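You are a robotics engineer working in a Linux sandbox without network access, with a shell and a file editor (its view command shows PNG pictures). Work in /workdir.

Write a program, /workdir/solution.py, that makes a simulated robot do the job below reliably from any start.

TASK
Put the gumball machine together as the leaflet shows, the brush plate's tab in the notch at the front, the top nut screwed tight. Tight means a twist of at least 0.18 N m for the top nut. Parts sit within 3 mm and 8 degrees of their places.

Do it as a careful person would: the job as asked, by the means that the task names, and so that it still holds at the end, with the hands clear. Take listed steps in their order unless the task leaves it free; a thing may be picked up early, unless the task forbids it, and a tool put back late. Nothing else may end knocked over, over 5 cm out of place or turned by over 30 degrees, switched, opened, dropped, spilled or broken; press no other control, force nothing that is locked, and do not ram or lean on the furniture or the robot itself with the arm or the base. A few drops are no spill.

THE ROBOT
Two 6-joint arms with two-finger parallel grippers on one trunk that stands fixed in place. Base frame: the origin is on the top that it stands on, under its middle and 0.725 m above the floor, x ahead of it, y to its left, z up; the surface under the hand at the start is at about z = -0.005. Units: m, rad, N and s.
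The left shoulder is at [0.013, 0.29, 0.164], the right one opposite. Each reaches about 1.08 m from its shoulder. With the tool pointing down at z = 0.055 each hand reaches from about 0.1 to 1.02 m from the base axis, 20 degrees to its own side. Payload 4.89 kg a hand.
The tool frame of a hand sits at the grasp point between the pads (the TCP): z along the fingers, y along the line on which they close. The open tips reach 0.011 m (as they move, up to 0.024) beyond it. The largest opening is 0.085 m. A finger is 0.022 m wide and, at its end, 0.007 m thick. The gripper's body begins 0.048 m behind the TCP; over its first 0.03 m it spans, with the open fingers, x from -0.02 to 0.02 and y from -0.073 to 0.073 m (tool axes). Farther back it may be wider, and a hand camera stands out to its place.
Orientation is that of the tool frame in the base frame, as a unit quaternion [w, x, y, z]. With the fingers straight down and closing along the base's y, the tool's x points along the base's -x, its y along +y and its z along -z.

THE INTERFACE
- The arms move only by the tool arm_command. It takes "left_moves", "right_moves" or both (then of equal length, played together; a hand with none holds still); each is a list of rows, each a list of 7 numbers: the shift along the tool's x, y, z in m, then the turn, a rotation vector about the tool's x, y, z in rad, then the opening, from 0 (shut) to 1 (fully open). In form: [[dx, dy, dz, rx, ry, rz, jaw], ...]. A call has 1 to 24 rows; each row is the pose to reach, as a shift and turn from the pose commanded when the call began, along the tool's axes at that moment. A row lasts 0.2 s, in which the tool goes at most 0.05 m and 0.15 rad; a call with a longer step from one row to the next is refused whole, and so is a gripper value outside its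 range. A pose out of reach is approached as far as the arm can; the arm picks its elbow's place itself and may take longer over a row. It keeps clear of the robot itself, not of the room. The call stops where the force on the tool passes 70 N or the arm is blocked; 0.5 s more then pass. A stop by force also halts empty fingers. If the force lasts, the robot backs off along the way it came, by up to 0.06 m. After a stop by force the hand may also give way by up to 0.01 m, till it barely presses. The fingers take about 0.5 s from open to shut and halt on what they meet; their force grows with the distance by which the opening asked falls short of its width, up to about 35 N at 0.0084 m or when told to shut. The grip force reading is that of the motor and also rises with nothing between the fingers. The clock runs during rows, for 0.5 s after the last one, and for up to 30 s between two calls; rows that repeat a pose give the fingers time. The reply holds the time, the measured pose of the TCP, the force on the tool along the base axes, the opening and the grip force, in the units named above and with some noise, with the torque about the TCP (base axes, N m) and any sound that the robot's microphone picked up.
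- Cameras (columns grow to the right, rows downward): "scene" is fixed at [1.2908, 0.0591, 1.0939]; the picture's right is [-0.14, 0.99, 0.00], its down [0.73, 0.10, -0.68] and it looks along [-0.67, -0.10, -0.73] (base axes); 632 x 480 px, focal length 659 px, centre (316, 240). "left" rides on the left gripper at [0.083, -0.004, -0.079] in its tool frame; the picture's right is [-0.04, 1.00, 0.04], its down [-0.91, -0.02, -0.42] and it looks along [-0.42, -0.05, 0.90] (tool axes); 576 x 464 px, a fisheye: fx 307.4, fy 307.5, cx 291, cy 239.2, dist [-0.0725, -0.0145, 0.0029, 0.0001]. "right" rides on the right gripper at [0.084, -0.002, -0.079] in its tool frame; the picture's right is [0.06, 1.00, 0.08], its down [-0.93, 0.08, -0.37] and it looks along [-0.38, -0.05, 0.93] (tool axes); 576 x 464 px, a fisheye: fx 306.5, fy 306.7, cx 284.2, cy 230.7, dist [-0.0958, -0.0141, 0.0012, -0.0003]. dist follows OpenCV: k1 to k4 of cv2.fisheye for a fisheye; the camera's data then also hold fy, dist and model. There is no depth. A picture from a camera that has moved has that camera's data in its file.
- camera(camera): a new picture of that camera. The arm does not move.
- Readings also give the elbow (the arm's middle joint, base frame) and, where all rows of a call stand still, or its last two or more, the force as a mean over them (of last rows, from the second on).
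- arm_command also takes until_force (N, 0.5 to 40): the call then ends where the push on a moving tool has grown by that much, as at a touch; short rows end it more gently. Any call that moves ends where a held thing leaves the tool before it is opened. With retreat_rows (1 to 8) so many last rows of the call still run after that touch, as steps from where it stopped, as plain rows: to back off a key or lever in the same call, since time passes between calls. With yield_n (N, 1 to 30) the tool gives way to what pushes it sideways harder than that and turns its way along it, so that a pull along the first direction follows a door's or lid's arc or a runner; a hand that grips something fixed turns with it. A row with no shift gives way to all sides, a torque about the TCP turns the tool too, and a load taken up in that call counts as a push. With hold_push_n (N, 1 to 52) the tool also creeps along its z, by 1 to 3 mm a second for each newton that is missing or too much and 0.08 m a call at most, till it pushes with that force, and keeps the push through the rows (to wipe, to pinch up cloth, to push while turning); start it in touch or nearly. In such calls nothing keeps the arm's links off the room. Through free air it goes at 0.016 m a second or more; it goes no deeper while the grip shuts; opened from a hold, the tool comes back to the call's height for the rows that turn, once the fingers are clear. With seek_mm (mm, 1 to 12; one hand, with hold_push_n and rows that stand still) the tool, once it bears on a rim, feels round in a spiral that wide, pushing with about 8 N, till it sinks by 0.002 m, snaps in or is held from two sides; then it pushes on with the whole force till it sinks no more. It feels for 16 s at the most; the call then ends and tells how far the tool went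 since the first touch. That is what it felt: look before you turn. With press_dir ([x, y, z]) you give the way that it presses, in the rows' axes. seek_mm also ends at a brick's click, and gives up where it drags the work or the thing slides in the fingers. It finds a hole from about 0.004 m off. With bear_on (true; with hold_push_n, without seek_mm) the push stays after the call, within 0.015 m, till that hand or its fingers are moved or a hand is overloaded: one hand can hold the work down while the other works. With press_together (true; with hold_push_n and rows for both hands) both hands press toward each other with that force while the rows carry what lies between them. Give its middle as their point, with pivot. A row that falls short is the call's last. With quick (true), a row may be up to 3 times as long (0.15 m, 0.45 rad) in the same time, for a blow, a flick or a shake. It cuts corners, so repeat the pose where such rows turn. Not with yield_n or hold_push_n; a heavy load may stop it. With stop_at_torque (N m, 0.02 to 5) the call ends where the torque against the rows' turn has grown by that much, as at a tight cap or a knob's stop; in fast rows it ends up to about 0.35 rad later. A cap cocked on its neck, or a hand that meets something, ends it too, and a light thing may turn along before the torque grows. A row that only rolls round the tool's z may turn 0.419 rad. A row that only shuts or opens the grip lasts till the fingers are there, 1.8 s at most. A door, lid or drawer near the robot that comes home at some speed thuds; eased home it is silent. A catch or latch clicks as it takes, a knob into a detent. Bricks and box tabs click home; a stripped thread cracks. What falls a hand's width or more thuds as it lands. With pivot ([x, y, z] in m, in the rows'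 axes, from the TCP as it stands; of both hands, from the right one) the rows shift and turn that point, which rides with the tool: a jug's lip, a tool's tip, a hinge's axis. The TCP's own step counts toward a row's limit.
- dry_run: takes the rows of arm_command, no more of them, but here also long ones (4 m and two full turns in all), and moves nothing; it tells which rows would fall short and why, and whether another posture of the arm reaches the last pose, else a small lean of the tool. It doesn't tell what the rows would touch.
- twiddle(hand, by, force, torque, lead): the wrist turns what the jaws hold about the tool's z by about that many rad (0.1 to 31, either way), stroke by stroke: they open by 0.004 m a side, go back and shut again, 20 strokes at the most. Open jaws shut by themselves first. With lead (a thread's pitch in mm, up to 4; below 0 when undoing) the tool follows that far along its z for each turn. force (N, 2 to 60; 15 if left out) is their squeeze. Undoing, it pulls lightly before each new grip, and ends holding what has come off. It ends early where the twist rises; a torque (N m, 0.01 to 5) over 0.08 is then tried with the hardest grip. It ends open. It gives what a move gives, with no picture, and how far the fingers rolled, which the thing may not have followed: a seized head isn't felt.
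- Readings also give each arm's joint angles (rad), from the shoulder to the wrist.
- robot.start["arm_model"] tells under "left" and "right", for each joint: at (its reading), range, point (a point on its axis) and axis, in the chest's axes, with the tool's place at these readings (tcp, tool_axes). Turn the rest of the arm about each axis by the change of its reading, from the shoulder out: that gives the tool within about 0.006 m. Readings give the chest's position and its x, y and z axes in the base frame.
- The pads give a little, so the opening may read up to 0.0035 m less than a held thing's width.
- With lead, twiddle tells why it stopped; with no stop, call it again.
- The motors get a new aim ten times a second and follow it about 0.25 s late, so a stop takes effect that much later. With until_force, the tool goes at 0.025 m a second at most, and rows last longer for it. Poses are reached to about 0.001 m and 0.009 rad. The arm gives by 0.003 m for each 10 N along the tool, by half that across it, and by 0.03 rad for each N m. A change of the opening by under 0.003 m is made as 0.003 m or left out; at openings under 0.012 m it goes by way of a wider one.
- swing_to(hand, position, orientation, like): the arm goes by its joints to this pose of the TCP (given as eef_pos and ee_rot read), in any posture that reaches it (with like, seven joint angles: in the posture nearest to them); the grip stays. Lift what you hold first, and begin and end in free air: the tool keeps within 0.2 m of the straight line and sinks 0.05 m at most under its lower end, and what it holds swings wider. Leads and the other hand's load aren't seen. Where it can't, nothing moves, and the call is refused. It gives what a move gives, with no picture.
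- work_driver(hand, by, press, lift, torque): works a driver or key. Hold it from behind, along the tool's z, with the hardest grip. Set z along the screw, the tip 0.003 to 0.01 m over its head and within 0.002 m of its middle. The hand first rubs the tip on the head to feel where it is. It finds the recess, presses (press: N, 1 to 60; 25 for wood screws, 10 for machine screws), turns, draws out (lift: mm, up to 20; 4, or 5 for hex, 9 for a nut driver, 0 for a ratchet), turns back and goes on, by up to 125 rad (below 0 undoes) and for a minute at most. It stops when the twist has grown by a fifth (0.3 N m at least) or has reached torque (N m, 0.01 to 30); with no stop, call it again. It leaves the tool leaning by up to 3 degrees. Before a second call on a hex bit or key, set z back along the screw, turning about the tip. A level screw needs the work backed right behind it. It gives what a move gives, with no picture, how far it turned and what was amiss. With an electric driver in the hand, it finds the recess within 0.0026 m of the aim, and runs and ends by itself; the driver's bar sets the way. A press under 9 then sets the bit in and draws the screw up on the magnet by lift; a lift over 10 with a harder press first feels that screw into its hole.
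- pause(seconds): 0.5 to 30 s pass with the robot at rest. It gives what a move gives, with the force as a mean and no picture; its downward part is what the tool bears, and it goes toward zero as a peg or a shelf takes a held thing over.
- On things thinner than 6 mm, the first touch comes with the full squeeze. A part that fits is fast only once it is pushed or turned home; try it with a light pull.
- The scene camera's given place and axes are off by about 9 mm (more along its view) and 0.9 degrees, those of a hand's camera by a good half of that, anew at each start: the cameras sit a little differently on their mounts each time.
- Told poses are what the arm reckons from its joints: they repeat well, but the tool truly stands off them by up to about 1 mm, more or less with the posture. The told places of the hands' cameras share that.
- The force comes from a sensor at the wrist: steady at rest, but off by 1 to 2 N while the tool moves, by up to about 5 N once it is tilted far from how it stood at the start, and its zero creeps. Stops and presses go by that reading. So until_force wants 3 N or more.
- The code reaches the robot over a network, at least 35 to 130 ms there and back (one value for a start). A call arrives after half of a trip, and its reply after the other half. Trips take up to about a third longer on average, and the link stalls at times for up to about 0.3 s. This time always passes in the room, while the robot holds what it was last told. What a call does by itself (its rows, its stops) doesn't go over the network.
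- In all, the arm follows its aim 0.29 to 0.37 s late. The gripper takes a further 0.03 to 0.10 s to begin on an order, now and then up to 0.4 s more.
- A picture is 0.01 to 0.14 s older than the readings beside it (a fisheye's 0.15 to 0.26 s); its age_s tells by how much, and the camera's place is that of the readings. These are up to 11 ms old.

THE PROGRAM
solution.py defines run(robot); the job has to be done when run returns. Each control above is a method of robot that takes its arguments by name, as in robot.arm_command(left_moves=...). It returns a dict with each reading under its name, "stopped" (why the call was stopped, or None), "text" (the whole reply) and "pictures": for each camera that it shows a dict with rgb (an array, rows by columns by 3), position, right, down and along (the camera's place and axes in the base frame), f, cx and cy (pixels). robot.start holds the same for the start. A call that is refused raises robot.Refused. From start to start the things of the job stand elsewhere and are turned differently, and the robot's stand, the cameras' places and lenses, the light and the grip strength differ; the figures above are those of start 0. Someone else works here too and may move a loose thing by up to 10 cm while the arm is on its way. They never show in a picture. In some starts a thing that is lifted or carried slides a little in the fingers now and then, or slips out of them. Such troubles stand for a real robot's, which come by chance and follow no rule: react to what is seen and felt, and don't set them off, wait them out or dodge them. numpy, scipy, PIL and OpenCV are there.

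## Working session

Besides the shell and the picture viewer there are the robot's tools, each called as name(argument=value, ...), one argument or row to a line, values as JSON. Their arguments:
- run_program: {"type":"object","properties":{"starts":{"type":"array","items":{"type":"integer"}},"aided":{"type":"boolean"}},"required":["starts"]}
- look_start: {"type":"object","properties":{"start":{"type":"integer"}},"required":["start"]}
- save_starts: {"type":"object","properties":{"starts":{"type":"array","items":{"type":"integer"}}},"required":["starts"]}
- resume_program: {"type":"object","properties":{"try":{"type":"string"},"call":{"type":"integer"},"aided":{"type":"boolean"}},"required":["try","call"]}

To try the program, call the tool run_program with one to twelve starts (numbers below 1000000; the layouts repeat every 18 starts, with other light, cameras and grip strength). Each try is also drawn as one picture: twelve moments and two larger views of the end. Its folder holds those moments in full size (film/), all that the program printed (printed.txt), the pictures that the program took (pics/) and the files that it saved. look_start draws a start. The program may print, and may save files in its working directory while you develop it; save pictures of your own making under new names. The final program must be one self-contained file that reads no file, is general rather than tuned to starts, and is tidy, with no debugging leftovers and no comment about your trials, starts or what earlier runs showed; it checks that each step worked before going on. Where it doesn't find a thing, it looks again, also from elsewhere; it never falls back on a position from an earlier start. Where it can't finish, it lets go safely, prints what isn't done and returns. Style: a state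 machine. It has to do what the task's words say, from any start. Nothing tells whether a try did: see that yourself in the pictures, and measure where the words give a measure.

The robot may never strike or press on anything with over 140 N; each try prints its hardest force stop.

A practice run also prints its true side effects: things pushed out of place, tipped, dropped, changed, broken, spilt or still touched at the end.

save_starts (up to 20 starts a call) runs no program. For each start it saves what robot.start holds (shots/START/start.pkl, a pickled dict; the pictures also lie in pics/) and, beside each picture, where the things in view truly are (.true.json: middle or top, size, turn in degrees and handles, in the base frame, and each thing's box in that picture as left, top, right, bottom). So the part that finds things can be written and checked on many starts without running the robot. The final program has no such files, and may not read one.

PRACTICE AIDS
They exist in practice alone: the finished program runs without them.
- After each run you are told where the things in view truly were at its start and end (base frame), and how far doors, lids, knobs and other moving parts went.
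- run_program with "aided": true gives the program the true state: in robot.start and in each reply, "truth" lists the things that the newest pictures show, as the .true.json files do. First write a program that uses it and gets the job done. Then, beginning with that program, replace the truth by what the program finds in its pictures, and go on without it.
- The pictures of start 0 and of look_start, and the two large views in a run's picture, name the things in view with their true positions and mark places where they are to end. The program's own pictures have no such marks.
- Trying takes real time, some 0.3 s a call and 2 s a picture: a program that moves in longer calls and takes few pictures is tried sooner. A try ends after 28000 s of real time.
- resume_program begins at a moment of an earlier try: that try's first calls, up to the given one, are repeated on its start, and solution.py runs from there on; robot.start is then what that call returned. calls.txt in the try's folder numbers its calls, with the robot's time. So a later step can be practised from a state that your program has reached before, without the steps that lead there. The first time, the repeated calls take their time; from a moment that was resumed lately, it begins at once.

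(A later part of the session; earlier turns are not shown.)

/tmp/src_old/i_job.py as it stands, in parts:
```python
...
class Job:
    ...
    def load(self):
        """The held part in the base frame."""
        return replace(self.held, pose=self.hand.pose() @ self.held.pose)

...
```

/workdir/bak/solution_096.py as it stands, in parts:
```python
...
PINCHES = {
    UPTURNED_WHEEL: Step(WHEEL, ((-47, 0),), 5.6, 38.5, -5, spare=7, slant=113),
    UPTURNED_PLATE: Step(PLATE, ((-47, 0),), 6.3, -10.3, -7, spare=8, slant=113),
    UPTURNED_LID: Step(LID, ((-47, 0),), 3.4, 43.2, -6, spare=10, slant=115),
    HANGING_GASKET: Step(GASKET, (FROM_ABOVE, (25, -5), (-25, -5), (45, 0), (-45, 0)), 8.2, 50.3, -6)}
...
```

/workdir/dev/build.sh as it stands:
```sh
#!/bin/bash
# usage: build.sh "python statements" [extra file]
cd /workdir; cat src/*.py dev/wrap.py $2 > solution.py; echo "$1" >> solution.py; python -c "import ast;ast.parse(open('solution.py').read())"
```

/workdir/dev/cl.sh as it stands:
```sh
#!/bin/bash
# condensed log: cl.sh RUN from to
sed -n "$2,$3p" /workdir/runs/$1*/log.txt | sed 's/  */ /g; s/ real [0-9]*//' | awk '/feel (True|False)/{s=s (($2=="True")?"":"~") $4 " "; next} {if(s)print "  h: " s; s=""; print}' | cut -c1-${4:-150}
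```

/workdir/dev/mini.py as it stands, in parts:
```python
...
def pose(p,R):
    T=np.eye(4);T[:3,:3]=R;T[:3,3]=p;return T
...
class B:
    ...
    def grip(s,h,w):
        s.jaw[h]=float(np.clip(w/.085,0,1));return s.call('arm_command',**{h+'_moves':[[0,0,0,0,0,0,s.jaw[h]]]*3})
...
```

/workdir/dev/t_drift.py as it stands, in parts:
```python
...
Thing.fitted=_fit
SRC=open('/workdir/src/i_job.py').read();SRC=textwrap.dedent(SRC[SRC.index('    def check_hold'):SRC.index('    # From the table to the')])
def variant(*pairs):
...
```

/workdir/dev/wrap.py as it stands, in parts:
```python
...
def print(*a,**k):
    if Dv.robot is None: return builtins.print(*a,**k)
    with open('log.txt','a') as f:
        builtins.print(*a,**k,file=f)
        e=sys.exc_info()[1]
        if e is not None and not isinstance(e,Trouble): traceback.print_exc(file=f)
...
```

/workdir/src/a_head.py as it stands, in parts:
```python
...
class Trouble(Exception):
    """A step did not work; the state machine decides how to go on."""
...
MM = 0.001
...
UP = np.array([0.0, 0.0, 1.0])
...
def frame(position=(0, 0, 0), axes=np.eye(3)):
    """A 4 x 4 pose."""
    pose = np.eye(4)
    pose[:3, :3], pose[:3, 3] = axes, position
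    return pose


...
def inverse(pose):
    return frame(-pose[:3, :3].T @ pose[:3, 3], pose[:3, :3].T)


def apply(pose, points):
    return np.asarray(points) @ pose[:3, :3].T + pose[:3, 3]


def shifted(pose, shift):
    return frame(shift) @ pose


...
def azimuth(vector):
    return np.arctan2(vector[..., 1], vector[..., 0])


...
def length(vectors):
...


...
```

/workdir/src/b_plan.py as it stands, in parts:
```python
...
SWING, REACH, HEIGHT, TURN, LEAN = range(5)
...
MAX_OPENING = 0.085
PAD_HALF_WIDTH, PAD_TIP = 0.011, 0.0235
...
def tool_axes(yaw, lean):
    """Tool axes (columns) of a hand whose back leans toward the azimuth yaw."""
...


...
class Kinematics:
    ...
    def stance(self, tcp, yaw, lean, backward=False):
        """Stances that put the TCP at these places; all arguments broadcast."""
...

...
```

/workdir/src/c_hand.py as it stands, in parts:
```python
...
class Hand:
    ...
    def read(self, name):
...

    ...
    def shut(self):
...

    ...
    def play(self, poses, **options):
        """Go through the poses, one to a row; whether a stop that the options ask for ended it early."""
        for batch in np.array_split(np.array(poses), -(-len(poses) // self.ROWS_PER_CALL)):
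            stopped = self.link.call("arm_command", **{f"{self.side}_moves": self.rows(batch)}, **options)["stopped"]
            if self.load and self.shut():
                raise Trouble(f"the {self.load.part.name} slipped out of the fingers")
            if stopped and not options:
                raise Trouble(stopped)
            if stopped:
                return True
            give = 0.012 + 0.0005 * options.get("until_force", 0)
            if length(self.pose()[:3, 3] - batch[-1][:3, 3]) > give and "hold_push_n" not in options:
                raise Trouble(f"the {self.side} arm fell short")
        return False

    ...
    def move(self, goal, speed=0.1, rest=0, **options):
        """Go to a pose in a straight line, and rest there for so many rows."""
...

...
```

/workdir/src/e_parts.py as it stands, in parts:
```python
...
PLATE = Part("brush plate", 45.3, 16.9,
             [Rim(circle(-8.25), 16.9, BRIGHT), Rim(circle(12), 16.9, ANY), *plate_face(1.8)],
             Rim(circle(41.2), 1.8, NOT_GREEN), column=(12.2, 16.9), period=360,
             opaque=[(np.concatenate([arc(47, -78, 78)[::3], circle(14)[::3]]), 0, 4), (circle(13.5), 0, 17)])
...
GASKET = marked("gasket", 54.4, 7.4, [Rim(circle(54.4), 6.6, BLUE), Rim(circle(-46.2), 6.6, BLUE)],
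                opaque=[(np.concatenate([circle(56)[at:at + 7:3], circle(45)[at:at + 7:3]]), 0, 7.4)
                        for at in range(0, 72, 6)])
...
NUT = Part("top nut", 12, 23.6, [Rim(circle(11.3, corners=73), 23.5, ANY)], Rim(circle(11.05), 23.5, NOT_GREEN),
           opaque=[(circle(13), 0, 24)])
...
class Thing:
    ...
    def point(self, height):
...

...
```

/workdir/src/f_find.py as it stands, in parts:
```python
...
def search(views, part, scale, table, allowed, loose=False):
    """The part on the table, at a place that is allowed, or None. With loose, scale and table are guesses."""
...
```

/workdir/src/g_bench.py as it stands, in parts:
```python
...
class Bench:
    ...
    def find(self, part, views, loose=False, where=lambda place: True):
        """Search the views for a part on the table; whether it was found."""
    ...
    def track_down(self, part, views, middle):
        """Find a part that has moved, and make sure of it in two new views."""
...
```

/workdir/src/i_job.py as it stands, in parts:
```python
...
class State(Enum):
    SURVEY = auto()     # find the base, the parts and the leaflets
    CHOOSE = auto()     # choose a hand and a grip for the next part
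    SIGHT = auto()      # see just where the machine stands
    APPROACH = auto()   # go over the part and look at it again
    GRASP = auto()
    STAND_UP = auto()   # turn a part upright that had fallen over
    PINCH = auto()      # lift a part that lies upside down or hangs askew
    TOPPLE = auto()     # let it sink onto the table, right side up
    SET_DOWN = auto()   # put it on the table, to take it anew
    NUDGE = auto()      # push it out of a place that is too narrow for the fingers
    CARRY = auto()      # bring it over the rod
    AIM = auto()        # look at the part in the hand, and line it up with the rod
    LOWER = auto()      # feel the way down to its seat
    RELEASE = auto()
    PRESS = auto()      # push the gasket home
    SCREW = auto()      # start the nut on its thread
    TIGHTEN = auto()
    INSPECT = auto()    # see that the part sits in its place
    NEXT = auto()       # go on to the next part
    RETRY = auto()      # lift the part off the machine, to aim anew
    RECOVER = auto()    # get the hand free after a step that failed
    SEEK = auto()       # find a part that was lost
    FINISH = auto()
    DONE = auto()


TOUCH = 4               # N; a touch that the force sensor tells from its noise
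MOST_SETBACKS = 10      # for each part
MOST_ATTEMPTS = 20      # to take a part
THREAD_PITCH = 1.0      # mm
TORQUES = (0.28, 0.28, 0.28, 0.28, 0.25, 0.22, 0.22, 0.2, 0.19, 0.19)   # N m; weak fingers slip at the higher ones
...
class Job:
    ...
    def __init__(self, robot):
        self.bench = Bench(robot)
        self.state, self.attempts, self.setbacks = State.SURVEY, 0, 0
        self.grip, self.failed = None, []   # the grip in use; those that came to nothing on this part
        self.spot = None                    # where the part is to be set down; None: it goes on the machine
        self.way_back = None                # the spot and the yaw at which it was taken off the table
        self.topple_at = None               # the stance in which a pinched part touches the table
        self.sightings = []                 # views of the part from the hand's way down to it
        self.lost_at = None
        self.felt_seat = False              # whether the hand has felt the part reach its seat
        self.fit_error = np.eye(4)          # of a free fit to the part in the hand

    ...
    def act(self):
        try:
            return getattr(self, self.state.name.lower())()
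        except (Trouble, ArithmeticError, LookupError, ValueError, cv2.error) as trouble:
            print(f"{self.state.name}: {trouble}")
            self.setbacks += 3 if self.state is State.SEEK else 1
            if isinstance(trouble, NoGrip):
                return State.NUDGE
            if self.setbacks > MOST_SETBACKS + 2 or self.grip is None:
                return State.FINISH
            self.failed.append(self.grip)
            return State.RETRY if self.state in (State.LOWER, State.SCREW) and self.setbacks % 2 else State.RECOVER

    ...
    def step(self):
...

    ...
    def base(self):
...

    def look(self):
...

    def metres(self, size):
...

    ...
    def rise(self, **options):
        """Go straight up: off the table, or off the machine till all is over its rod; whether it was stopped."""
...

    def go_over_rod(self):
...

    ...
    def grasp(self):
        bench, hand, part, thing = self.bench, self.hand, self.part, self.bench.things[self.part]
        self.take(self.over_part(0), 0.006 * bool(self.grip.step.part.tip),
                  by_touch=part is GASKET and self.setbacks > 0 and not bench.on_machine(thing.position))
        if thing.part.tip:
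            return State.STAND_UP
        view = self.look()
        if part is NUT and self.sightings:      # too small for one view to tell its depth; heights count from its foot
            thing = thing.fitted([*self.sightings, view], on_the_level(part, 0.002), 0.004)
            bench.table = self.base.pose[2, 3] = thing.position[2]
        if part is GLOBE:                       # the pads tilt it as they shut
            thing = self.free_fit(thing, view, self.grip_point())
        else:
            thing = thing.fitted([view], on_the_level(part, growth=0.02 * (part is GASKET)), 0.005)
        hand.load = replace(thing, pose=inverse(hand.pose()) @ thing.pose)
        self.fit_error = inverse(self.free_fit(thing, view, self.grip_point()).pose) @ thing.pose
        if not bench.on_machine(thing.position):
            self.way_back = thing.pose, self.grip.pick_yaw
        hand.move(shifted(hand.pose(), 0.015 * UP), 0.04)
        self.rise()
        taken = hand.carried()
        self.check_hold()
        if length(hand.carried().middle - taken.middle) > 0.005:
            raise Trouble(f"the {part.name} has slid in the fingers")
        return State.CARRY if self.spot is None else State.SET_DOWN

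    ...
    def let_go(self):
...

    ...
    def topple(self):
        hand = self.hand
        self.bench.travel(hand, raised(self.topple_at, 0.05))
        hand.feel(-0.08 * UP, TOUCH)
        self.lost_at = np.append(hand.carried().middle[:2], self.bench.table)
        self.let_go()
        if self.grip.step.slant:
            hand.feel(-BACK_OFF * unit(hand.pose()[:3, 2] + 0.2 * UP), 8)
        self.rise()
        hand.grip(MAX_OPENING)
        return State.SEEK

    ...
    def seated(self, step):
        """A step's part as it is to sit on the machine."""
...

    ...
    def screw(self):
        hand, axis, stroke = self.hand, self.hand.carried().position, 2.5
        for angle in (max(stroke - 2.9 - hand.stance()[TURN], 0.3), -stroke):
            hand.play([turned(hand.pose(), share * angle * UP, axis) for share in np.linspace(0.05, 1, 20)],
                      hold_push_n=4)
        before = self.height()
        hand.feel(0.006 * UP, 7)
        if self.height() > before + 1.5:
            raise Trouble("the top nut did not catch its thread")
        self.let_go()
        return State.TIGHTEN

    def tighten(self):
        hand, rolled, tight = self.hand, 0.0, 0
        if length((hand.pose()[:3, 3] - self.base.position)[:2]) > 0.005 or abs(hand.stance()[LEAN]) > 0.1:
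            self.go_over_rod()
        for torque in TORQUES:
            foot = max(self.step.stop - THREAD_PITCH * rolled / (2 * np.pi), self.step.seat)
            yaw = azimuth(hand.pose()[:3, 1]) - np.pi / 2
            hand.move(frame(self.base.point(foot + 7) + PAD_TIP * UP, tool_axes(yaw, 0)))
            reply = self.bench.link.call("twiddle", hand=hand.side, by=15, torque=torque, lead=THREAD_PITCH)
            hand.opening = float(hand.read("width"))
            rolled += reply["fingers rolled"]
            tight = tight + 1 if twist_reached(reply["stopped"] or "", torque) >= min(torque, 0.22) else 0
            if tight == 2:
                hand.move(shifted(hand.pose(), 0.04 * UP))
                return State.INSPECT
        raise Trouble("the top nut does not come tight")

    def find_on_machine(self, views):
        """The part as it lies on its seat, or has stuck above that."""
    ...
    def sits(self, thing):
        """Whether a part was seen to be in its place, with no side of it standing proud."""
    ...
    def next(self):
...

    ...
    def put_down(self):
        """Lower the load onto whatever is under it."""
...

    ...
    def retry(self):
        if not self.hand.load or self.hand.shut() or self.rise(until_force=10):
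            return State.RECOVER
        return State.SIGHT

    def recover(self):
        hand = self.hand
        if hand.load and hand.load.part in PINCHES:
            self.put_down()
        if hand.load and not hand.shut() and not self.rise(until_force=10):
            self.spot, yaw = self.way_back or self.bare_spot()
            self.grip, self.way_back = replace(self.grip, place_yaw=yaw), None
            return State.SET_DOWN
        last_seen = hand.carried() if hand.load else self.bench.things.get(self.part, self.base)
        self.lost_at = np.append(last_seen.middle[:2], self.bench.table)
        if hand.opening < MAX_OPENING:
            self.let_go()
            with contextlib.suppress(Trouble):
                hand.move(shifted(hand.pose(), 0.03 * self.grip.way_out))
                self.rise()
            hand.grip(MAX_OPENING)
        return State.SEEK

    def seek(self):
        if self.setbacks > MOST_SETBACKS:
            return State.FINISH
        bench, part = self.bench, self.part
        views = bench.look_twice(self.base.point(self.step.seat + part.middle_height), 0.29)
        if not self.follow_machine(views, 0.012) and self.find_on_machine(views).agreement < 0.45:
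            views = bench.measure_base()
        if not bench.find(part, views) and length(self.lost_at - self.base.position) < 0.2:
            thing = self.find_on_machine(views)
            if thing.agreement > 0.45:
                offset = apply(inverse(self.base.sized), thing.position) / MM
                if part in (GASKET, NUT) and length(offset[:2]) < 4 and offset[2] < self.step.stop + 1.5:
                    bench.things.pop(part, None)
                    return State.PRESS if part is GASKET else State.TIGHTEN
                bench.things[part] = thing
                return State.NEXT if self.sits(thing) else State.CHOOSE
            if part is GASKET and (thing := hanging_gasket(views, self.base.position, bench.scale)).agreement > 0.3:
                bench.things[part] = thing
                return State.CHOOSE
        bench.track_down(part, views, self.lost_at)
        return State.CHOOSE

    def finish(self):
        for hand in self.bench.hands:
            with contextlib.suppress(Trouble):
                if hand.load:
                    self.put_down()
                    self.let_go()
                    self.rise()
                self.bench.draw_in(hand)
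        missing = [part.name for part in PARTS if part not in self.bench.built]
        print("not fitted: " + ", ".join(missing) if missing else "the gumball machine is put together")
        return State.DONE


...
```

View /workdir/runs/113_start815/film.png

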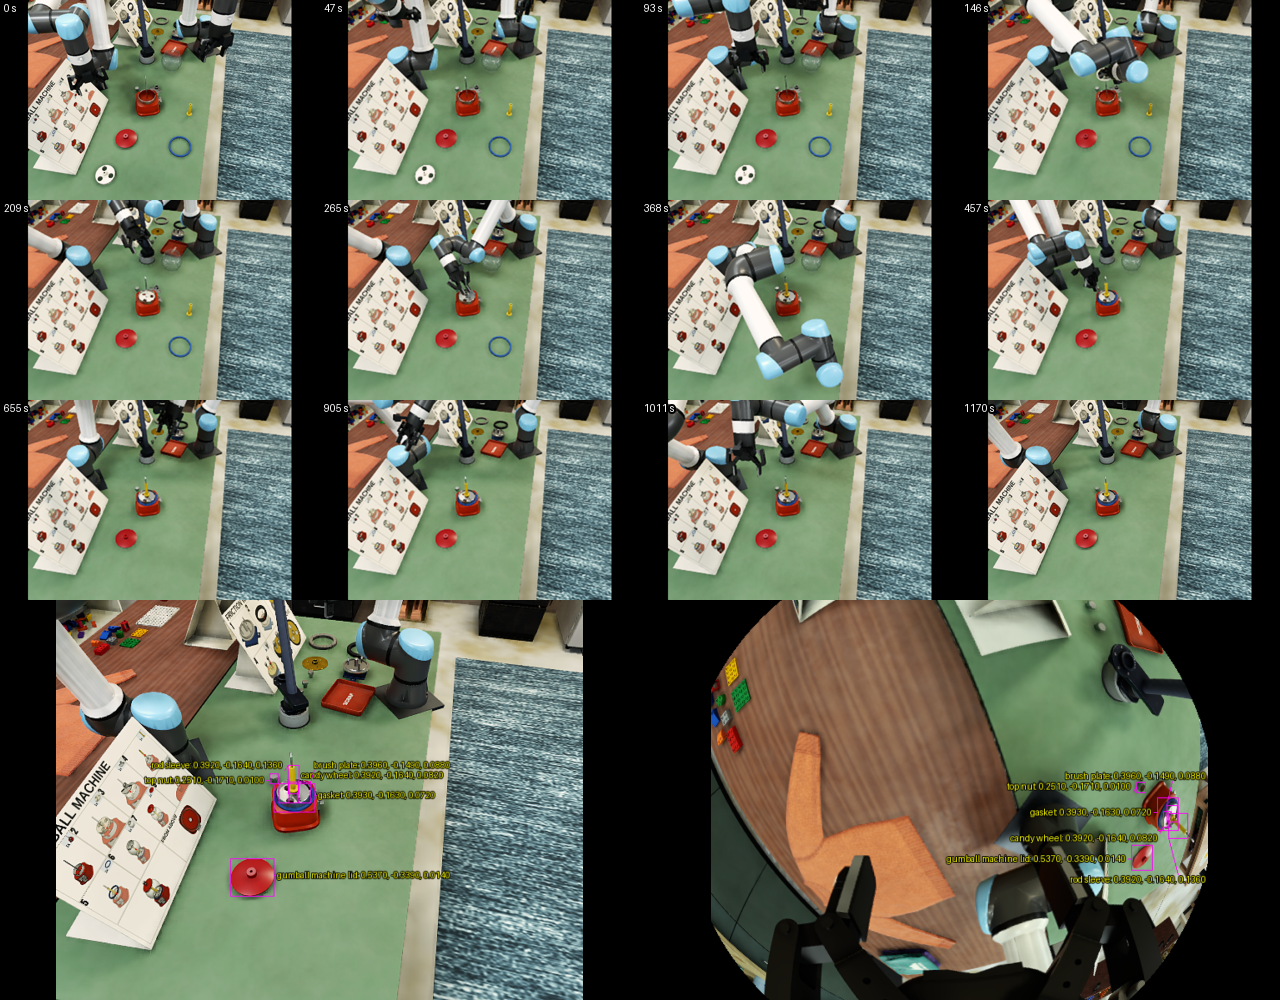

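```bash
cd /workdir && python - <<'EOF'
p='src/i_job.py';s=open(p).read()
def rep(a,b):
    global s
    assert s.count(a)==1,a
    s=s.replace(a,b)
rep('''    SEEK = auto()       # find a part that was lost
''','''    SEEK = auto()       # find a part that was lost
    FEEL_NUT = auto()   # tell by touch whether the nut is on the rod
''')
rep('''            self.setbacks += 3 if self.state is State.SEEK else 1
''','''            self.setbacks += 3 if self.state in (State.SEEK, State.FEEL_NUT) else 1
''')
rep('''    def tighten(self):
        hand, rolled, tight = self.hand, 0.0, 0
        if length((hand.pose()[:3, 3] - self.base.position)[:2]) > 0.005 or abs(hand.stance()[LEAN]) > 0.1:
            self.go_over_rod()
        for torque in TORQUES:
            foot = max(self.step.stop - THREAD_PITCH * rolled / (2 * np.pi), self.step.seat)
            yaw = azimuth(hand.pose()[:3, 1]) - np.pi / 2
            hand.move(frame(self.base.point(foot + 7) + PAD_TIP * UP, tool_axes(yaw, 0)))
''','''    def go_round_nut(self, foot):
        """Bring the fingers round a nut whose foot is at this height on the rod."""
        yaw = azimuth(self.hand.pose()[:3, 1]) - np.pi / 2
        self.hand.move(frame(self.base.point(foot + 7) + PAD_TIP * UP, tool_axes(yaw, 0)))

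    def tighten(self):
        hand, rolled, tight = self.hand, 0.0, 0
        for torque in TORQUES:
            self.go_round_nut(max(self.step.stop - THREAD_PITCH * rolled / (2 * np.pi), self.step.seat))
''')
rep('''        if not bench.find(part, views) and length(self.lost_at - self.base.position) < 0.2:
            thing = self.find_on_machine(views)
            if thing.agreement > 0.45:
                offset = apply(inverse(self.base.sized), thing.position) / MM
                if part in (GASKET, NUT) and length(offset[:2]) < 4 and offset[2] < self.step.stop + 1.5:
                    bench.things.pop(part, None)
                    return State.PRESS if part is GASKET else State.TIGHTEN
                bench.things[part] = thing
                return State.NEXT if self.sits(thing) else State.CHOOSE
''','''        if not bench.find(part, views) and length(self.lost_at - self.base.position) < (0.06 if part is NUT else 0.2):
            thing = self.find_on_machine(views)
            if thing.agreement > (0.51 if part is PLATE else 0.45):
                offset = apply(inverse(self.base.sized), thing.position) / MM
                if offset[2] < self.step.stop + 1.5 and (part is NUT or (part is GASKET and length(offset[:2]) < 4)):
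                    bench.things.pop(part, None)
                    return State.PRESS if part is GASKET else State.FEEL_NUT
                bench.things[part] = thing
                return State.NEXT if part is not NUT and self.sits(thing) else State.CHOOSE
''')
rep('''    def finish(self):
''','''    def feel_nut(self):
        """Sight alone can't tell: the knob of the lid looks much like the nut."""
        self.hand.opening = MAX_OPENING
        self.go_over_rod()
        self.go_round_nut(self.step.stop)
        width = self.hand.grip(0)
        self.hand.grip(MAX_OPENING)
        if width > self.metres(self.step.width) / 2:
            return State.TIGHTEN
        self.rise()
        self.bench.track_down(NUT, [self.bench.look(self.hand)], self.lost_at)
        return State.CHOOSE

    def finish(self):
''')
open(p,'w').write(s)
EOF
grep -n "^NUT\|^PAD_\|PAD_TIP =" -A3 src/*.py | head -40; cat dev/p_791.py; ls runs/103_start791/state*.pkl | tr '\n' ' '; grep "^\[call" runs/103_start791/log.txt | tail -22
```

```text
src/b_plan.py:14:PAD_HALF_WIDTH, PAD_TIP = 0.011, 0.0235
src/b_plan.py-15-
src/b_plan.py-16-# Balls that cover an arm: share of the upper arm, of the forearm, offset sideways and along
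src/b_plan.py-17-# the second wrist axis, radius.
--
src/e_parts.py:205:NUT = Part("top nut", 12, 23.6, [Rim(circle(11.3, corners=73), 23.5, ANY)], Rim(circle(11.05), 23.5, NOT_GREEN),
src/e_parts.py-206-           opaque=[(circle(13), 0, 24)])
src/e_parts.py-207-BODY = np.concatenate([at_height(circle(65.6, 3.8), 1), at_height(circle(65.6, 3.8), 8),
src/e_parts.py-208-                       at_height(circle(58.3, 4.1), 68.3)])
runs/103_start791/state0.pkl runs/103_start791/state102.pkl runs/103_start791/state107.pkl runs/103_start791/state115.pkl runs/103_start791/state116.pkl runs/103_start791/state120.pkl runs/103_start791/state130.pkl runs/103_start791/state136.pkl runs/103_start791/state147.pkl runs/103_start791/state153.pkl runs/103_start791/state163.pkl runs/103_start791/state172.pkl runs/103_start791/state175.pkl runs/103_start791/state181.pkl runs/103_start791/state195.pkl runs/103_start791/state203.pkl runs/103_start791/state208.pkl runs/103_start791/state216.pkl runs/103_start791/state219.pkl runs/103_start791/state222.pkl runs/103_start791/state229.pkl runs/103_start791/state232.pkl runs/103_start791/state238.pkl runs/103_start791/state244.pkl runs/103_start791/state248.pkl runs/103_start791/state256.pkl runs/103_start791/state258.pkl runs/103_start791/state261.pkl runs/103_start791/state268.pkl runs/103_start791/state271.pkl runs/103_start791/state277.pkl runs/103_start791/state284.pkl runs/103_start791/state289.pkl runs/103_start791/state297.pkl runs/103_start791/state299.pkl runs/103_start791/state302.pkl runs/103_start791/state307.pkl runs/103_start791/state310.pkl runs/103_start791/state32.pkl runs/103_start791/state344.pkl runs/103_start791/state350.pkl runs/103_start791/state356.pkl runs/103_start791/state360.pkl runs/103_start791/state368.pkl runs/103_start791/state370.pkl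 runs/103_start791/state373.pkl runs/103_start791/state378.pkl runs/103_start791/state381.pkl runs/103_start791/state387.pkl runs/103_start791/state393.pkl runs/103_start791/state397.pkl runs/103_start791/state40.pkl runs/103_start791/state403.pkl runs/103_start791/state408.pkl runs/103_start791/state416.pkl runs/103_start791/state423.pkl runs/103_start791/state427.pkl runs/103_start791/state435.pkl runs/103_start791/state437.pkl runs/103_start791/state440.pkl runs/103_start791/state445.pkl runs/103_start791/state448.pkl runs/103_start791/state45.pkl runs/103_start791/state454.pkl runs/103_start791/state460.pkl runs/103_start791/state464.pkl runs/103_start791/state472.pkl runs/103_start791/state474.pkl runs/103_start791/state477.pkl runs/103_start791/state481.pkl runs/103_start791/state486.pkl runs/103_start791/state495.pkl runs/103_start791/state501.pkl runs/103_start791/state53.pkl runs/103_start791/state55.pkl runs/103_start791/state58.pkl runs/103_start791/state65.pkl runs/103_start791/state68.pkl runs/103_start791/state74.pkl runs/103_start791/state79.pkl runs/103_start791/state87.pkl runs/103_start791/state88.pkl runs/103_start791/state92.pkl [call 416 t 1022 real 1277] 5 CHOOSE
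[call 416 t 1022 real 1277] 5 SIGHT
[call 423 t 1034 real 1292] 5 APPROACH
[call 427 t 1040 real 1300] 5 GRASP
[call 435 t 1050 real 1314] 5 CARRY
[call 437 t 1058 real 1328] 5 AIM
[call 440 t 1059 real 1333] 5 LOWER
[call 445 t 1069 real 1359] 5 RELEASE
[call 448 t 1072 real 1370] 5 INSPECT
[call 454 t 1079 real 1379] 5 NEXT
[call 454 t 1079 real 1379] 6 CHOOSE
[call 454 t 1079 real 1379] 6 SIGHT
[call 460 t 1089 real 1390] 6 APPROACH
[call 464 t 1096 real 1398] 6 GRASP
[call 472 t 1105 real 1411] 6 CARRY
[call 474 t 1114 real 1425] 6 AIM
[call 477 t 1116 real 1430] 6 LOWER
[call 481 t 1121 real 1443] 6 SCREW
[call 486 t 1134 real 1511] 6 TIGHTEN
[call 495 t 1324 real 2105] 6 INSPECT
[call 501 t 1330 real 2113] 6 NEXT
[call 501 t 1330 real 2113] 7 FINISH
cat: dev/p_791.py: No such file or directory
```

```bash
cd /workdir && cat > dev/p_feel.py <<'EOF'

def probe(j):
    j.state=State.CHOOSE if len(j.bench.built)==6 else j.act()
    j.state=j.act()
    j.bench.things.pop(NUT);j.lost_at=j.base.position;j.state=State.FEEL_NUT
    while j.state not in(State.TIGHTEN,State.DONE): j.state=j.act()
    j.rise();j.hand.grip(MAX_OPENING);j.lost_at=j.base.position;j.state=State.SEEK
    while j.state is not State.DONE: j.state=j.act()
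EOF
dev/build.sh "Dv.resume=('103_start791',454)" dev/p_feel.py
```

```text
(no output)
```

resume_program(
  try="103_start791",
  call=454,
  aided=true,
)

```text
start 791: the program ran to its end; ended at 1263 s after 80 calls; force stops 13, the hardest at 168 N; side effects: none; picture: runs/114_start791/film.png
truly, at the start (base frame, m): candy wheel middle [0.595, -0.124, 0.01], turned 39.0 degrees; brush plate middle [0.726, -0.482, 0.005], turned 22.0 degrees; rod sleeve middle [0.789, -0.344, 0.037], turned -48.0 degrees; gasket middle [0.581, -0.643, 0.0], turned 141.0 degrees; globe middle [0.738, 0.021, 0.055], turned 100.0 degrees; gumball machine lid middle [0.563, -0.411, 0.012], turned -4.0 degrees; top nut middle [0.47, -0.192, 0.008], turned 87.0 degrees; thumb nut middle [0.509, 0.271, 0.01], turned -10.0 degrees; gumball machine base middle [0.616, -0.273, 0.112], turned 140.0 degrees; thumb nut middle [0.507, 0.326, 0.01], turned -59.0 degrees; scrap tray middle [0.698, 0.272, 0.008], turned 81.0 degrees; leaflet middle [0.3, -0.435, 0.121], turned 93.0 degrees; thumb nut middle [0.526, 0.388, 0.01], turned 21.0 degrees
truly, at the end (base frame, m): candy wheel middle [0.5, -0.126, 0.082], turned 35.0 degrees; brush plate middle [0.506, -0.112, 0.088], turned 157.0 degrees; rod sleeve middle [0.5, -0.126, 0.138], turned 29.0 degrees; gasket middle [0.501, -0.125, 0.072], turned -166.0 degrees; globe middle [0.5, -0.126, 0.134], turned 91.0 degrees; gumball machine lid middle [0.501, -0.125, 0.202], turned 21.0 degrees; top nut middle [0.5, -0.125, 0.235], turned -20.0 degrees; gumball machine base middle [0.503, -0.119, 0.112], turned 156.0 degrees; leaflet middle [0.3, -0.435, 0.121], turned 93.0 degrees
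```

```bash
cd /workdir && cat src/*.py > solution.py; dev/cl.sh 114 1 200 170
```

```text
[call 454 t 1079] 5 NEXT
[call 454 t 1079] 6 CHOOSE
 grip right (0, -11) 0 yaws 15 360 room 41 
[call 454 t 1079] 6 FEEL_NUT
 find top nut pic 131 ('1.00', 0.0, array([ 0.471 , -0.1921, 0.009 ]), array([0., 0., 1.]), 'true-est [-1. 0. -1.] tall -0')
 find top nut pic 133 ('0.68', 0.0, array([ 0.4713, -0.191 , 0.009 ]), array([0., 0., 1.]), 'true-est [-1. -1. -1.] tall -0')
[call 464 t 1100] 6 CHOOSE
 grip right (0, -11) 0 yaws 15 360 room 40 
[call 464 t 1100] 6 SIGHT
 fit lid pic 136 agree 0.70 seen 2.00 shift [1.2 0.9 1.1] yaw 0.0 true-est [-1. -0. -1.] tall -1
[call 471 t 1116] 6 APPROACH
 fit top nut pic 137 agree 0.84 seen 1.00 shift [ 0.2 -0.9 0. ] yaw 0.0 true-est [-2. -0. -1.] tall -0
 fit top nut pic 138 agree 0.76 seen 1.00 shift [0.6 0.2 0. ] yaw 0.0 true-est [-2. -0. -1.] tall -0
[call 475 t 1122] 6 GRASP
 fit top nut pic 139 agree 0.74 seen 2.72 shift [-0.7 -0.2 1. ] yaw 0.0 true-est [-1. -0. -2.] tall -0
 fit top nut pic 139 agree 0.72 seen 0.74 shift [0.1 0.4 0. ] yaw 0.0 true-est [-1. -0. -2.] tall -0
 hold pic 140 agree 0.73 free 0.81 slide [-0. -0.1 -0.5] turn [-0. 0. -0.] true-est [-1. -1. -2.] tall -0
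[call 483 t 1131] 6 CARRY
 route [[0.47, -0.19, 0.04, 0.26], [0.47, -0.19, 0.16, 0.26], [0.51, -0.21, 0.16, 0.0], [0.51, -0.21, 0.25, 0.0], [0.61, -0.28, 0.25, 0.0]]
[call 485 t 1140] 6 AIM
 hold pic 141 agree 0.56 free 0.62 slide [0. 0.1 0.9] turn [-0. 0. -0.] true-est [-1. -1. -1.] tall -0
 fit lid pic 141 agree 0.69 seen 0.79 shift [-0.2 0.1 0. ] yaw 0.0 true-est [-1. -0. -1.] tall -1
 hold pic 142 agree 0.49 free 0.53 slide [ 0. 0.1 -0.3] turn [-0. 0. -0.] true-est [-1. -0. -2.] tall -0
[call 488 t 1142] 6 LOWER
 hold pic 143 agree 0.51 free 0.59 slide [-0. 0.2 -0.2] turn [-0. 0. -0.] true-est [-1. -1. -2.] tall -0
  h: 225.6 222.7 
[call 494 t 1149] 6 SCREW
  h: 221.4 
[call 501 t 1165] 6 SEEK
 fit lid pic 145 agree 0.77 seen 2.00 shift [-1.2 -0.2 0.9] yaw 0.0 true-est [ 0. -0. -2.] tall -1
 find top nut pic 145 False
[call 506 t 1175] 6 CHOOSE
 grip right (0, -11) 0 yaws 342 357 room 60 [ 0.5003 -0.1252]
[call 506 t 1175] 6 APPROACH
[call 507 t 1183] 6 GRASP
 fit top nut pic 146 agree 0.61 seen 0.71 shift [-0.3 0.3 0. ] yaw 0.0 true-est [ 0. 0. -2.] tall -1
 SLID pic 147 agree 0.55 free 0.53 slide [0.3 0.5 3. ] turn [-0.1 -0.8 -0. ] true-est [ 0. -1. -4.] tall -0
[call 515 t 1192] 6 SET_DOWN
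 route planner
SET_DOWN: stopped in row 4 (right hand): the force on the tool passed its limit at 70 N (the readings are from after the stop); the commanded pose is now the measured one
[call 517 t 1198] 6 RECOVER
[call 517 t 1198] 6 SET_DOWN
 route [[0.5, -0.13, 0.21, -0.05], [0.5, -0.13, 0.04, -0.05], [0.47, -0.19, 0.04, 0.26], [0.47, -0.19, 0.04, 0.26]]
SET_DOWN: stopped in row 5 (right hand): the force on the tool passed its limit at 168 N (the readings are from after the stop); the commanded pose is now the measured on
[call 518 t 1200] 6 RECOVER
[call 518 t 1200] 6 SET_DOWN
 route [[0.5, -0.13, 0.2, -0.05], [0.5, -0.13, 0.04, -0.05], [0.45, -0.1, 0.04, -0.05], [0.45, -0.1, 0.04, -0.05]]
SET_DOWN: stopped in row 5 (right hand): the force on the tool passed its limit at 156 N (the readings are from after the stop); the commanded pose is now the measured on
[call 519 t 1205] 6 RECOVER
[call 519 t 1205] 6 SET_DOWN
 route [[0.51, -0.12, 0.2, -0.05], [0.51, -0.12, 0.04, -0.05], [0.49, -0.07, 0.04, -0.05], [0.49, -0.07, 0.04, -0.05]]
SET_DOWN: stopped in row 6 (right hand): the force on the tool passed its limit at 98 N (the readings are from after the stop); the commanded pose is now the measured one
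[call 520 t 1209] 6 RECOVER
[call 520 t 1209] 6 SET_DOWN
 route [[0.51, -0.12, 0.2, -0.04], [0.51, -0.12, 0.04, -0.04], [0.5, -0.13, 0.04, -0.04]]
SET_DOWN: stopped in row 5 (right hand): the force on the tool passed its limit at 86 N (the readings are from after the stop); the commanded pose is now the measured one
[call 521 t 1214] 6 RECOVER
[call 521 t 1214] 6 SET_DOWN
 route [[0.51, -0.12, 0.2, -0.04], [0.51, -0.12, 0.04, -0.04], [0.46, -0.09, 0.04, -0.04], [0.46, -0.09, 0.04, -0.04]]
SET_DOWN: stopped in row 5 (right hand): the force on the tool passed its limit at 84 N (the readings are from after the stop); the commanded pose is now the measured one
[call 522 t 1219] 6 RECOVER
[call 522 t 1219] 6 SET_DOWN
 route [[0.51, -0.12, 0.2, -0.04], [0.51, -0.12, 0.04, -0.04], [0.5, -0.07, 0.04, -0.04], [0.5, -0.07, 0.04, -0.04]]
SET_DOWN: stopped in row 5 (right hand): the force on the tool passed its limit at 79 N (the readings are from after the stop); the commanded pose is now the measured one
[call 523 t 1224] 6 RECOVER
[call 523 t 1224] 6 SET_DOWN
 route [[0.51, -0.12, 0.2, -0.04], [0.51, -0.12, 0.04, -0.04], [0.46, -0.1, 0.04, -0.04], [0.46, -0.1, 0.04, -0.04]]
SET_DOWN: stopped in row 5 (right hand): the force on the tool passed its limit at 77 N (the readings are from after the stop); the commanded pose is now the measured one
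[call 524 t 1229] 6 RECOVER
[call 524 t 1229] 6 SET_DOWN
 route [[0.51, -0.12, 0.2, -0.04], [0.51, -0.12, 0.04, -0.04], [0.5, -0.13, 0.04, -0.04]]
SET_DOWN: stopped in row 5 (right hand): the force on the tool passed its limit at 102 N (the readings are from after the stop); the commanded pose is now the measured on
[call 525 t 1233] 6 RECOVER
[call 525 t 1233] 6 SET_DOWN
 route [[0.51, -0.12, 0.2, -0.04], [0.51, -0.12, 0.04, -0.04], [0.46, -0.1, 0.04, -0.04], [0.46, -0.1, 0.04, -0.04]]
SET_DOWN: stopped in row 5 (right hand): the force on the tool passed its limit at 110 N (the readings are from after the stop); the commanded pose is now the measured on
[call 526 t 1238] 6 RECOVER
[call 526 t 1238] 6 SET_DOWN
 route [[0.51, -0.12, 0.2, -0.04], [0.51, -0.12, 0.04, -0.04], [0.5, -0.07, 0.04, -0.04], [0.5, -0.07, 0.04, -0.04]]
SET_DOWN: stopped in row 5 (right hand): the force on the tool passed its limit at 114 N (the readings are from after the stop); the commanded pose is now the measured on
[call 527 t 1243] 6 RECOVER
[call 527 t 1243] 6 SET_DOWN
 route [[0.51, -0.12, 0.2, -0.04], [0.51, -0.12, 0.04, -0.04], [0.46, -0.09, 0.04, -0.04], [0.46, -0.09, 0.04, -0.04]]
SET_DOWN: stopped in row 5 (right hand): the force on the tool passed its limit at 133 N (the readings are from after the stop); the commanded pose is now the measured on
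[call 528 t 1248] 6 RECOVER
[call 528 t 1248] 6 SET_DOWN
 route [[0.51, -0.12, 0.2, -0.04], [0.51, -0.12, 0.04, -0.04], [0.5, -0.13, 0.04, -0.04]]
SET_DOWN: stopped in row 5 (right hand): the force on the tool passed its limit at 108 N (the readings are from after the stop); the commanded pose is now the measured on
[call 529 t 1253] 6 FINISH
  h: 201.2 
not fitted: top nut
```

```bash
cd /workdir && python - <<'EOF'
import re
t=open('runs/114_start791/replies.txt').read().split('--- ')[1:]
for b in t:
    h=b.split('\n')[0];n=int(h.split()[0])
    if 488<=n<=519 and 'camera' not in h:
        g=lambda k:(re.search(r'^right_'+k+r': (.*)$',b,re.M) or [0,''])[1]
        print(h[:60].ljust(60),g('eef_pos'),g('force'),g('mean force'),g('width'),(re.search(r'stopped.{0,70}',b) or [''])[0])
EOF
sed -n 1,116p src/a_head.py | grep -n "class " -A3
```

```text
489 arm_command {'until_force': 6}                           [0.6135, -0.2792, 0.2618] [-0.8, 0.4, -1.1]  0.0249 
491 arm_command {}                                           [0.6135, -0.2789, 0.2597] [0.2, 0.1, -1.2]  0.0249 
492 arm_command {'until_force': 4}                           [0.6138, -0.2791, 0.2536] [0.7, 1.5, -2.1]  0.0249 stopped in row 5 (right hand): the force on the tool changed by as much as wa
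493 arm_command {}                                           [0.6137, -0.2793, 0.256] [0.2, 0.7, -2.1]  0.0249 
494 arm_command {'until_force': 4}                           [0.6138, -0.2786, 0.2507] [-0.2, 0.8, -1.0]  0.0249 stopped in row 5 (right hand): the force on the tool changed by as much as wa
495 arm_command {'hold_push_n': 4}                           [0.6144, -0.278, 0.2498] [0.5, 4.7, 2.9]  0.0243 
496 arm_command {'hold_push_n': 4}                           [0.6111, -0.2801, 0.2494] [-2.8, 1.1, 2.6]  0.0243 
497 arm_command {'until_force': 7}                           [0.6111, -0.2801, 0.2494] [-1.3, 0.1, -2.6]  0.0243 stopped in row 3 (right hand): the force on the tool changed by as much as wa
498 arm_command {}                                           [0.6112, -0.2801, 0.2494] [-4.0, -1.8, -3.0]  0.0243 
499 arm_command {}                                           [0.6113, -0.2797, 0.2504] [-1.2, -0.4, -1.7] [-1.52, -0.72, -1.84] 0.0369 
500 arm_command {}                                           [0.6116, -0.2795, 0.2775] [-0.2, -0.2, -1.2]  0.0369 
501 arm_command {}                                           [0.6116, -0.2795, 0.2774] [-0.1, 0.0, -1.3] [-0.21, -0.11, -1.31] 0.0849 
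502 arm_command {}                                           [0.6366, -0.2441, 0.4206] [-0.7, 0.5, -1.2] [-0.64, 0.26, -1.05] 0.0849 
504 arm_command {}                                           [0.6079, -0.2791, 0.42] [0.0, 0.4, -1.2]  0.0849 
505 arm_command {}                                           [0.5811, -0.3055, 0.4194] [0.8, 0.1, -1.6] [0.84, 0.19, -1.28] 0.0849 
507 arm_command {}                                           [0.6122, -0.2792, 0.2822] [-0.8, -0.2, 0.0] [-0.65, -0.17, -0.38] 0.0849 
508 arm_command {}                                           [0.6122, -0.2792, 0.2822] [-0.9, -0.2, -0.1] [-0.72, -0.38, -0.25] 0.0408 
509 arm_command {}                                           [0.6125, -0.2778, 0.278] [-1.0, -0.1, -1.1]  0.0408 
510 arm_command {'until_force': 4}                           [0.6123, -0.2795, 0.2518] [-1.2, 0.5, -0.1]  0.0408 
511 arm_command {}                                           [0.6125, -0.2786, 0.2519] [0.1, 2.6, 0.7] [0.0, 2.38, 0.46] 0.0249 
513 arm_command {}                                           [0.6116, -0.2785, 0.2596] [0.0, -0.1, -22.0]  0.0249 
514 arm_command {}                                           [0.6115, -0.2788, 0.2884] [0.0, 0.7, -21.9]  0.0249 
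516 arm_command {}                                           [0.5019, -0.1265, 0.2756] [-1.0, 0.1, -20.1]  0.0249 
517 arm_command {}                                           [0.5038, -0.1261, 0.2412] [1.4, 0.4, -16.1]  0.024 stopped in row 4 (right hand): the force on the tool passed its limit at 70 N
518 arm_command {}                                           [0.5055, -0.126, 0.2278] [2.8, 1.4, -13.3]  0.024 stopped in row 5 (right hand): the force on the tool passed its limit at 168 
519 arm_command {}                                           [0.5062, -0.1255, 0.2335] [0.7, 0.1, -27.0]  0.024 stopped in row 5 (right hand): the force on the tool passed its limit at 156 
3:The job is a state machine (class Job, at the end of the file). Below it lie, in this order:
4-geometry, arm kinematics and path planning, the hands, pictures, the parts' outlines and
5-their fit to pictures, and the search for things on the table. Units are m, rad, N and s.
6-"""
--
21:class Trouble(Exception):
22-    """A step did not work; the state machine decides how to go on."""
23-
24-
25:class NoGrip(Trouble):
26-    """The fingers find no room round a part."""
27-
28-
```

```bash
cd /workdir && python - <<'EOF'
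# weight felt after each GRASP in the aided logs: force z after GRASP minus that before GRASP
import re,glob,collections,numpy as np
W=collections.defaultdict(list)
for d in glob.glob('runs/*/replies.txt'):
    try: L=open(d.replace('replies','log')).read()
    except: continue
    R={}
    for b in open(d).read().split('--- ')[1:]:
        try:n=int(b.split()[0])
        except: continue
        f={s:re.search(r'^'+s+r'_force: (.*)$',b,re.M) for s in('left','right')}
        if f['left']: R[n]={s:eval(m[1]) for s,m in f.items()}
    S=[(int(m[1]),int(m[2]),m[3],m.start()) for m in re.finditer(r'\[call (\d+) t \d+ real \d+\] (\d) (\w+)',L)]
    for a,b in zip(S,S[1:]):
        if a[2]=='GRASP' and b[2] in('CARRY','SET_DOWN'):
            g=re.findall(r'grip (left|right)',L[:a[3]])
            if not g: continue
            at=lambda n:next((R[k][g[-1]][2] for k in range(n,n-4,-1) if k in R),None)
            if at(a[0]) is not None and at(b[0]) is not None: W[a[1]].append(at(a[0])-at(b[0]))
for k,v in sorted(W.items()): v=np.sort(v);print(k,len(v),v[:2].round(1),np.median(v).round(1),v[-3:].round(1))
EOF
```

```text
0 183 [0.1 0.1] 1.2 [2.1 2.1 2.3]
1 191 [-0.1  0.3] 1.2 [2.2 2.4 2.7]
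2 136 [-0.6  0. ] 0.7 [1.9 1.9 2.5]
3 153 [-0.7 -0.3] 0.9 [1.9 2.  2.5]
4 132 [0.9 1. ] 2.2 [3.1 3.2 3.5]
5 127 [0.1 0.7] 1.6 [2.7 2.8 2.9]
6 179 [-0.3 -0.2] 1.1 [ 2.1  2.4 21.9]
```

```bash
cd /workdir && python - <<'EOF'
def edit(p,*pairs):
    s=open(p).read()
    for a,b in pairs:
        assert s.count(a)==1,a
        s=s.replace(a,b)
    open(p,'w').write(s)
edit('src/a_head.py',('''class NoGrip(Trouble):
''','''class HardStop(Trouble):
    """A move ran into something."""


class NoGrip(Trouble):
'''))
edit('src/c_hand.py',('raise Trouble(stopped)','raise HardStop(stopped)'))
edit('src/i_job.py',
('''TOUCH = 4               # N; a touch that the force sensor tells from its noise
''','''TOUCH = 4               # N; a touch that the force sensor tells from its noise
PULL = 10               # N; more than any part weighs, less than the machine does
'''),
('''            self.way_back = thing.pose, self.grip.pick_yaw
        hand.move(shifted(hand.pose(), 0.015 * UP), 0.04)
        self.rise()
''','''            self.way_back = thing.pose, self.grip.pick_yaw
            hand.move(shifted(hand.pose(), 0.015 * UP), 0.04)
            self.rise()
        elif self.rise(until_force=PULL):       # it is fast on the machine
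            return State.RELEASE
'''),
('''        self.let_go()
        self.rise()
        return State.PRESS if self.part is GASKET else State.INSPECT
''','''        self.let_go()
        if self.part is NUT:
            return State.TIGHTEN
        self.rise()
        return State.PRESS if self.part is GASKET else State.INSPECT
'''),
('''            raise Trouble("the top nut did not catch its thread")
        self.let_go()
        return State.TIGHTEN
''','''            raise Trouble("the top nut did not catch its thread")
        return State.RELEASE
'''),
('self.hand.shut() or self.rise(until_force=10)','self.hand.shut() or self.rise(until_force=PULL)'),
('''        if hand.load and hand.load.part in PINCHES:
            self.put_down()
        if hand.load and not hand.shut() and not self.rise(until_force=10):
''','''        if hand.load and (hand.load.part in PINCHES or self.way_barred):
            self.put_down()
        elif hand.load and not hand.shut() and not self.rise(until_force=PULL):
'''),
('''        self.topple_at = None               # the stance''','''        self.way_barred = False             # whether the hand ran into something as it set the part down
        self.topple_at = None               # the stance'''),
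('''            if isinstance(trouble, NoGrip):
''','''            self.way_barred = isinstance(trouble, HardStop) and self.state is State.SET_DOWN
            if isinstance(trouble, NoGrip):
'''))
EOF
grep -n "in PINCHES" -A3 bak/solution_096.py | tail -6; grep -n "def pinch" -A16 src/i_job.py
cat > dev/p_feel.py <<'EOF'

def probe(j):
    j.way_barred=False
    while j.state not in(State.TIGHTEN,State.DONE): j.state=j.act()
    for k in range(2):
        j.rise();j.hand.grip(MAX_OPENING);j.lost_at=j.base.position
        if k: j.state=State.FEEL_NUT
        else:
            j.state=State.SEEK;j.state=j.act()
            if j.state is State.FEEL_NUT:
                t=j.seated(j.step);j.bench.things[NUT]=replace(t,pose=shifted(t.pose,0.006*UP));j.state=State.CHOOSE
        while j.state not in(State.TIGHTEN,State.DONE): j.state=j.act()
    while j.state is not State.DONE: j.state=j.act()
EOF
dev/build.sh "Dv.resume=('103_start791',454)" dev/p_feel.py
```

```text
2165-        self.grip, self.spot = plan(self.bench, self.step, self.failed)
--
2518:        if hand.load and hand.load.part in PINCHES:
2519-            self.put_down()
2520-        if hand.load and not hand.shut() and not self.rise(until_force=10):
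2521-            self.spot, yaw = self.way_back or self.bare_spot()
293:    def pinch(self):
294-        self.grip, picks, self.topple_at = plan_pinch(self.bench, self.bench.things[self.part], self.failed)
295-        self.bench.make_way(self.hand, [picks[-1], picks[0], self.topple_at])
296-        self.hand.grip(0.02)
297-        self.bench.travel(self.hand, picks[-1], [self.part])
298-        self.take(picks[0], 0.001)
299-        self.rise()
300-        return State.TOPPLE
301-
302-    def topple(self):
303-        hand = self.hand
304-        self.bench.travel(hand, raised(self.topple_at, 0.05))
305-        hand.feel(-0.08 * UP, TOUCH)
306-        self.lost_at = np.append(hand.carried().middle[:2], self.bench.table)
307-        self.let_go()
308-        if self.grip.step.slant:
309-            hand.feel(-BACK_OFF * unit(hand.pose()[:3, 2] + 0.2 * UP), 8)
```

resume_program(
  try="103_start791",
  call=454,
  aided=true,
)

```text
start 791: the program ran to its end; ended at 1366 s after 71 calls; force stops 0; side effects: none; picture: runs/115_start791/film.png
truly, at the start (base frame, m): candy wheel middle [0.595, -0.124, 0.01], turned 39.0 degrees; brush plate middle [0.726, -0.482, 0.005], turned 22.0 degrees; rod sleeve middle [0.789, -0.344, 0.037], turned -48.0 degrees; gasket middle [0.581, -0.643, 0.0], turned 141.0 degrees; globe middle [0.738, 0.021, 0.055], turned 100.0 degrees; gumball machine lid middle [0.563, -0.411, 0.012], turned -4.0 degrees; top nut middle [0.47, -0.192, 0.008], turned 87.0 degrees; thumb nut middle [0.509, 0.271, 0.01], turned -10.0 degrees; gumball machine base middle [0.616, -0.273, 0.112], turned 140.0 degrees; thumb nut middle [0.507, 0.326, 0.01], turned -59.0 degrees; scrap tray middle [0.698, 0.272, 0.008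], turned 81.0 degrees; leaflet middle [0.3, -0.435, 0.121], turned 93.0 degrees; thumb nut middle [0.526, 0.388, 0.01], turned 21.0 degrees
truly, at the end (base frame, m): candy wheel middle [0.611, -0.278, 0.082], turned 20.0 degrees; brush plate middle [0.621, -0.266, 0.088], turned 142.0 degrees; rod sleeve middle [0.612, -0.279, 0.138], turned 13.0 degrees; gasket middle [0.613, -0.278, 0.072], turned 179.0 degrees; globe middle [0.611, -0.279, 0.134], turned 76.0 degrees; gumball machine lid middle [0.612, -0.279, 0.202], turned 8.0 degrees; top nut middle [0.612, -0.278, 0.229], turned 100.0 degrees; leaflet middle [0.3, -0.435, 0.121], turned 93.0 degrees; gumball machine base middle [0.616, -0.273, 0.112], turned 140.0 degrees
```

```bash
cd /workdir && cat src/*.py > solution.py; dev/cl.sh 115 1 200 150
```

```text
[call 454 t 1079] 5 NEXT
[call 454 t 1079] 6 CHOOSE
 grip right (0, -11) 0 yaws 15 360 room 41 
[call 454 t 1079] 6 SIGHT
 fit lid pic 133 agree 0.72 seen 2.00 shift [1.4 1. 0.9] yaw 0.0 true-est [-1. -0. -1.] tall -1
[call 460 t 1089] 6 APPROACH
 fit top nut pic 134 agree 0.88 seen 1.00 shift [1.7 0.7 0. ] yaw 0.0 true-est [-1. -0. -1.] tall -0
 fit top nut pic 135 agree 0.81 seen 1.00 shift [0.7 0.1 0. ] yaw 0.0 true-est [-2. -0. -1.] tall -0
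[call 464 t 1096] 6 GRASP
 fit top nut pic 136 agree 0.75 seen 2.72 shift [-0.8 -0.3 1.1] yaw 0.0 true-est [-0. 0. -2.] tall -0
 fit top nut pic 136 agree 0.79 seen 0.74 shift [0.3 0.2 0. ] yaw 0.0 true-est [-1. -0. -2.] tall -0
 hold pic 137 agree 0.72 free 0.76 slide [0. 0.1 0.1] turn [ 0. 0. -0.] true-est [-1. -0. -2.] tall -0
[call 472 t 1105] 6 CARRY
 route [[0.47, -0.19, 0.04, 0.26], [0.47, -0.19, 0.16, 0.26], [0.51, -0.21, 0.16, 0.0], [0.51, -0.21, 0.26, 0.0], [0.61, -0.28, 0.26, 0.0]]
[call 474 t 1114] 6 AIM
 hold pic 138 agree 0.48 free 0.55 slide [-0. 0.2 0.1] turn [0. 0. 0.] true-est [-1. -1. -2.] tall -0
 fit lid pic 138 agree 0.69 seen 0.79 shift [-0.1 0. 0. ] yaw 0.0 true-est [-1. -0. -2.] tall -1
 hold pic 139 agree 0.47 free 0.48 slide [-0. -0.1 0.5] turn [-0. 0. -0.] true-est [-1. 0. -1.] tall -0
[call 477 t 1116] 6 LOWER
 hold pic 140 agree 0.43 free 0.51 slide [-0. -0.2 -1. ] turn [ 0. 0. -0.] true-est [-2. -1. -2.] tall -0
  h: 222.6 
[call 481 t 1121] 6 SCREW
  h: 221.5 
[call 484 t 1132] 6 RELEASE
[call 488 t 1137] 6 SEEK
 fit lid pic 142 agree 0.78 seen 2.00 shift [-1. -0.1 0.5] yaw 0.0 true-est [-0. -0. -2.] tall -1
 find top nut pic 142 False
[call 493 t 1147] 6 CHOOSE
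 grip right (0, -11) 0 yaws 342 357 room 60 [ 0.5007 -0.1251]
[call 493 t 1147] 6 APPROACH
[call 494 t 1155] 6 GRASP
 fit top nut pic 143 agree 0.49 seen 0.74 shift [-0.1 0.4 0. ] yaw 0.0 true-est [-0. -0. -3.] tall -1
[call 500 t 1163] 6 RELEASE
[call 504 t 1168] 6 FEEL_NUT
[call 508 t 1175] 6 TIGHTEN
 twiddle 0.28 14.992 None
 twiddle 0.28 14.992 None
 twiddle 0.28 4.939 the twist at the wrist rose to the torque asked for
 twiddle 0.28 1.955 the twist at the wrist rose to the torque asked for
[call 517 t 1354] 6 INSPECT
 fit lid pic 146 agree 0.90 seen 2.17 shift [ 0.7 0.1 -0.1] yaw 0.0 true-est [-1. -0. -1.] tall -1
 sits True top nut pic 146 agree 0.77 seen 3.0 off [ 0.2 0.8 -0.2] tilt 0.2 yaw 0.0 true-est [-1. 1. -2.] tall -0
[call 523 t 1361] 6 NEXT
[call 523 t 1361] 7 FINISH
the gumball machine is put together
```

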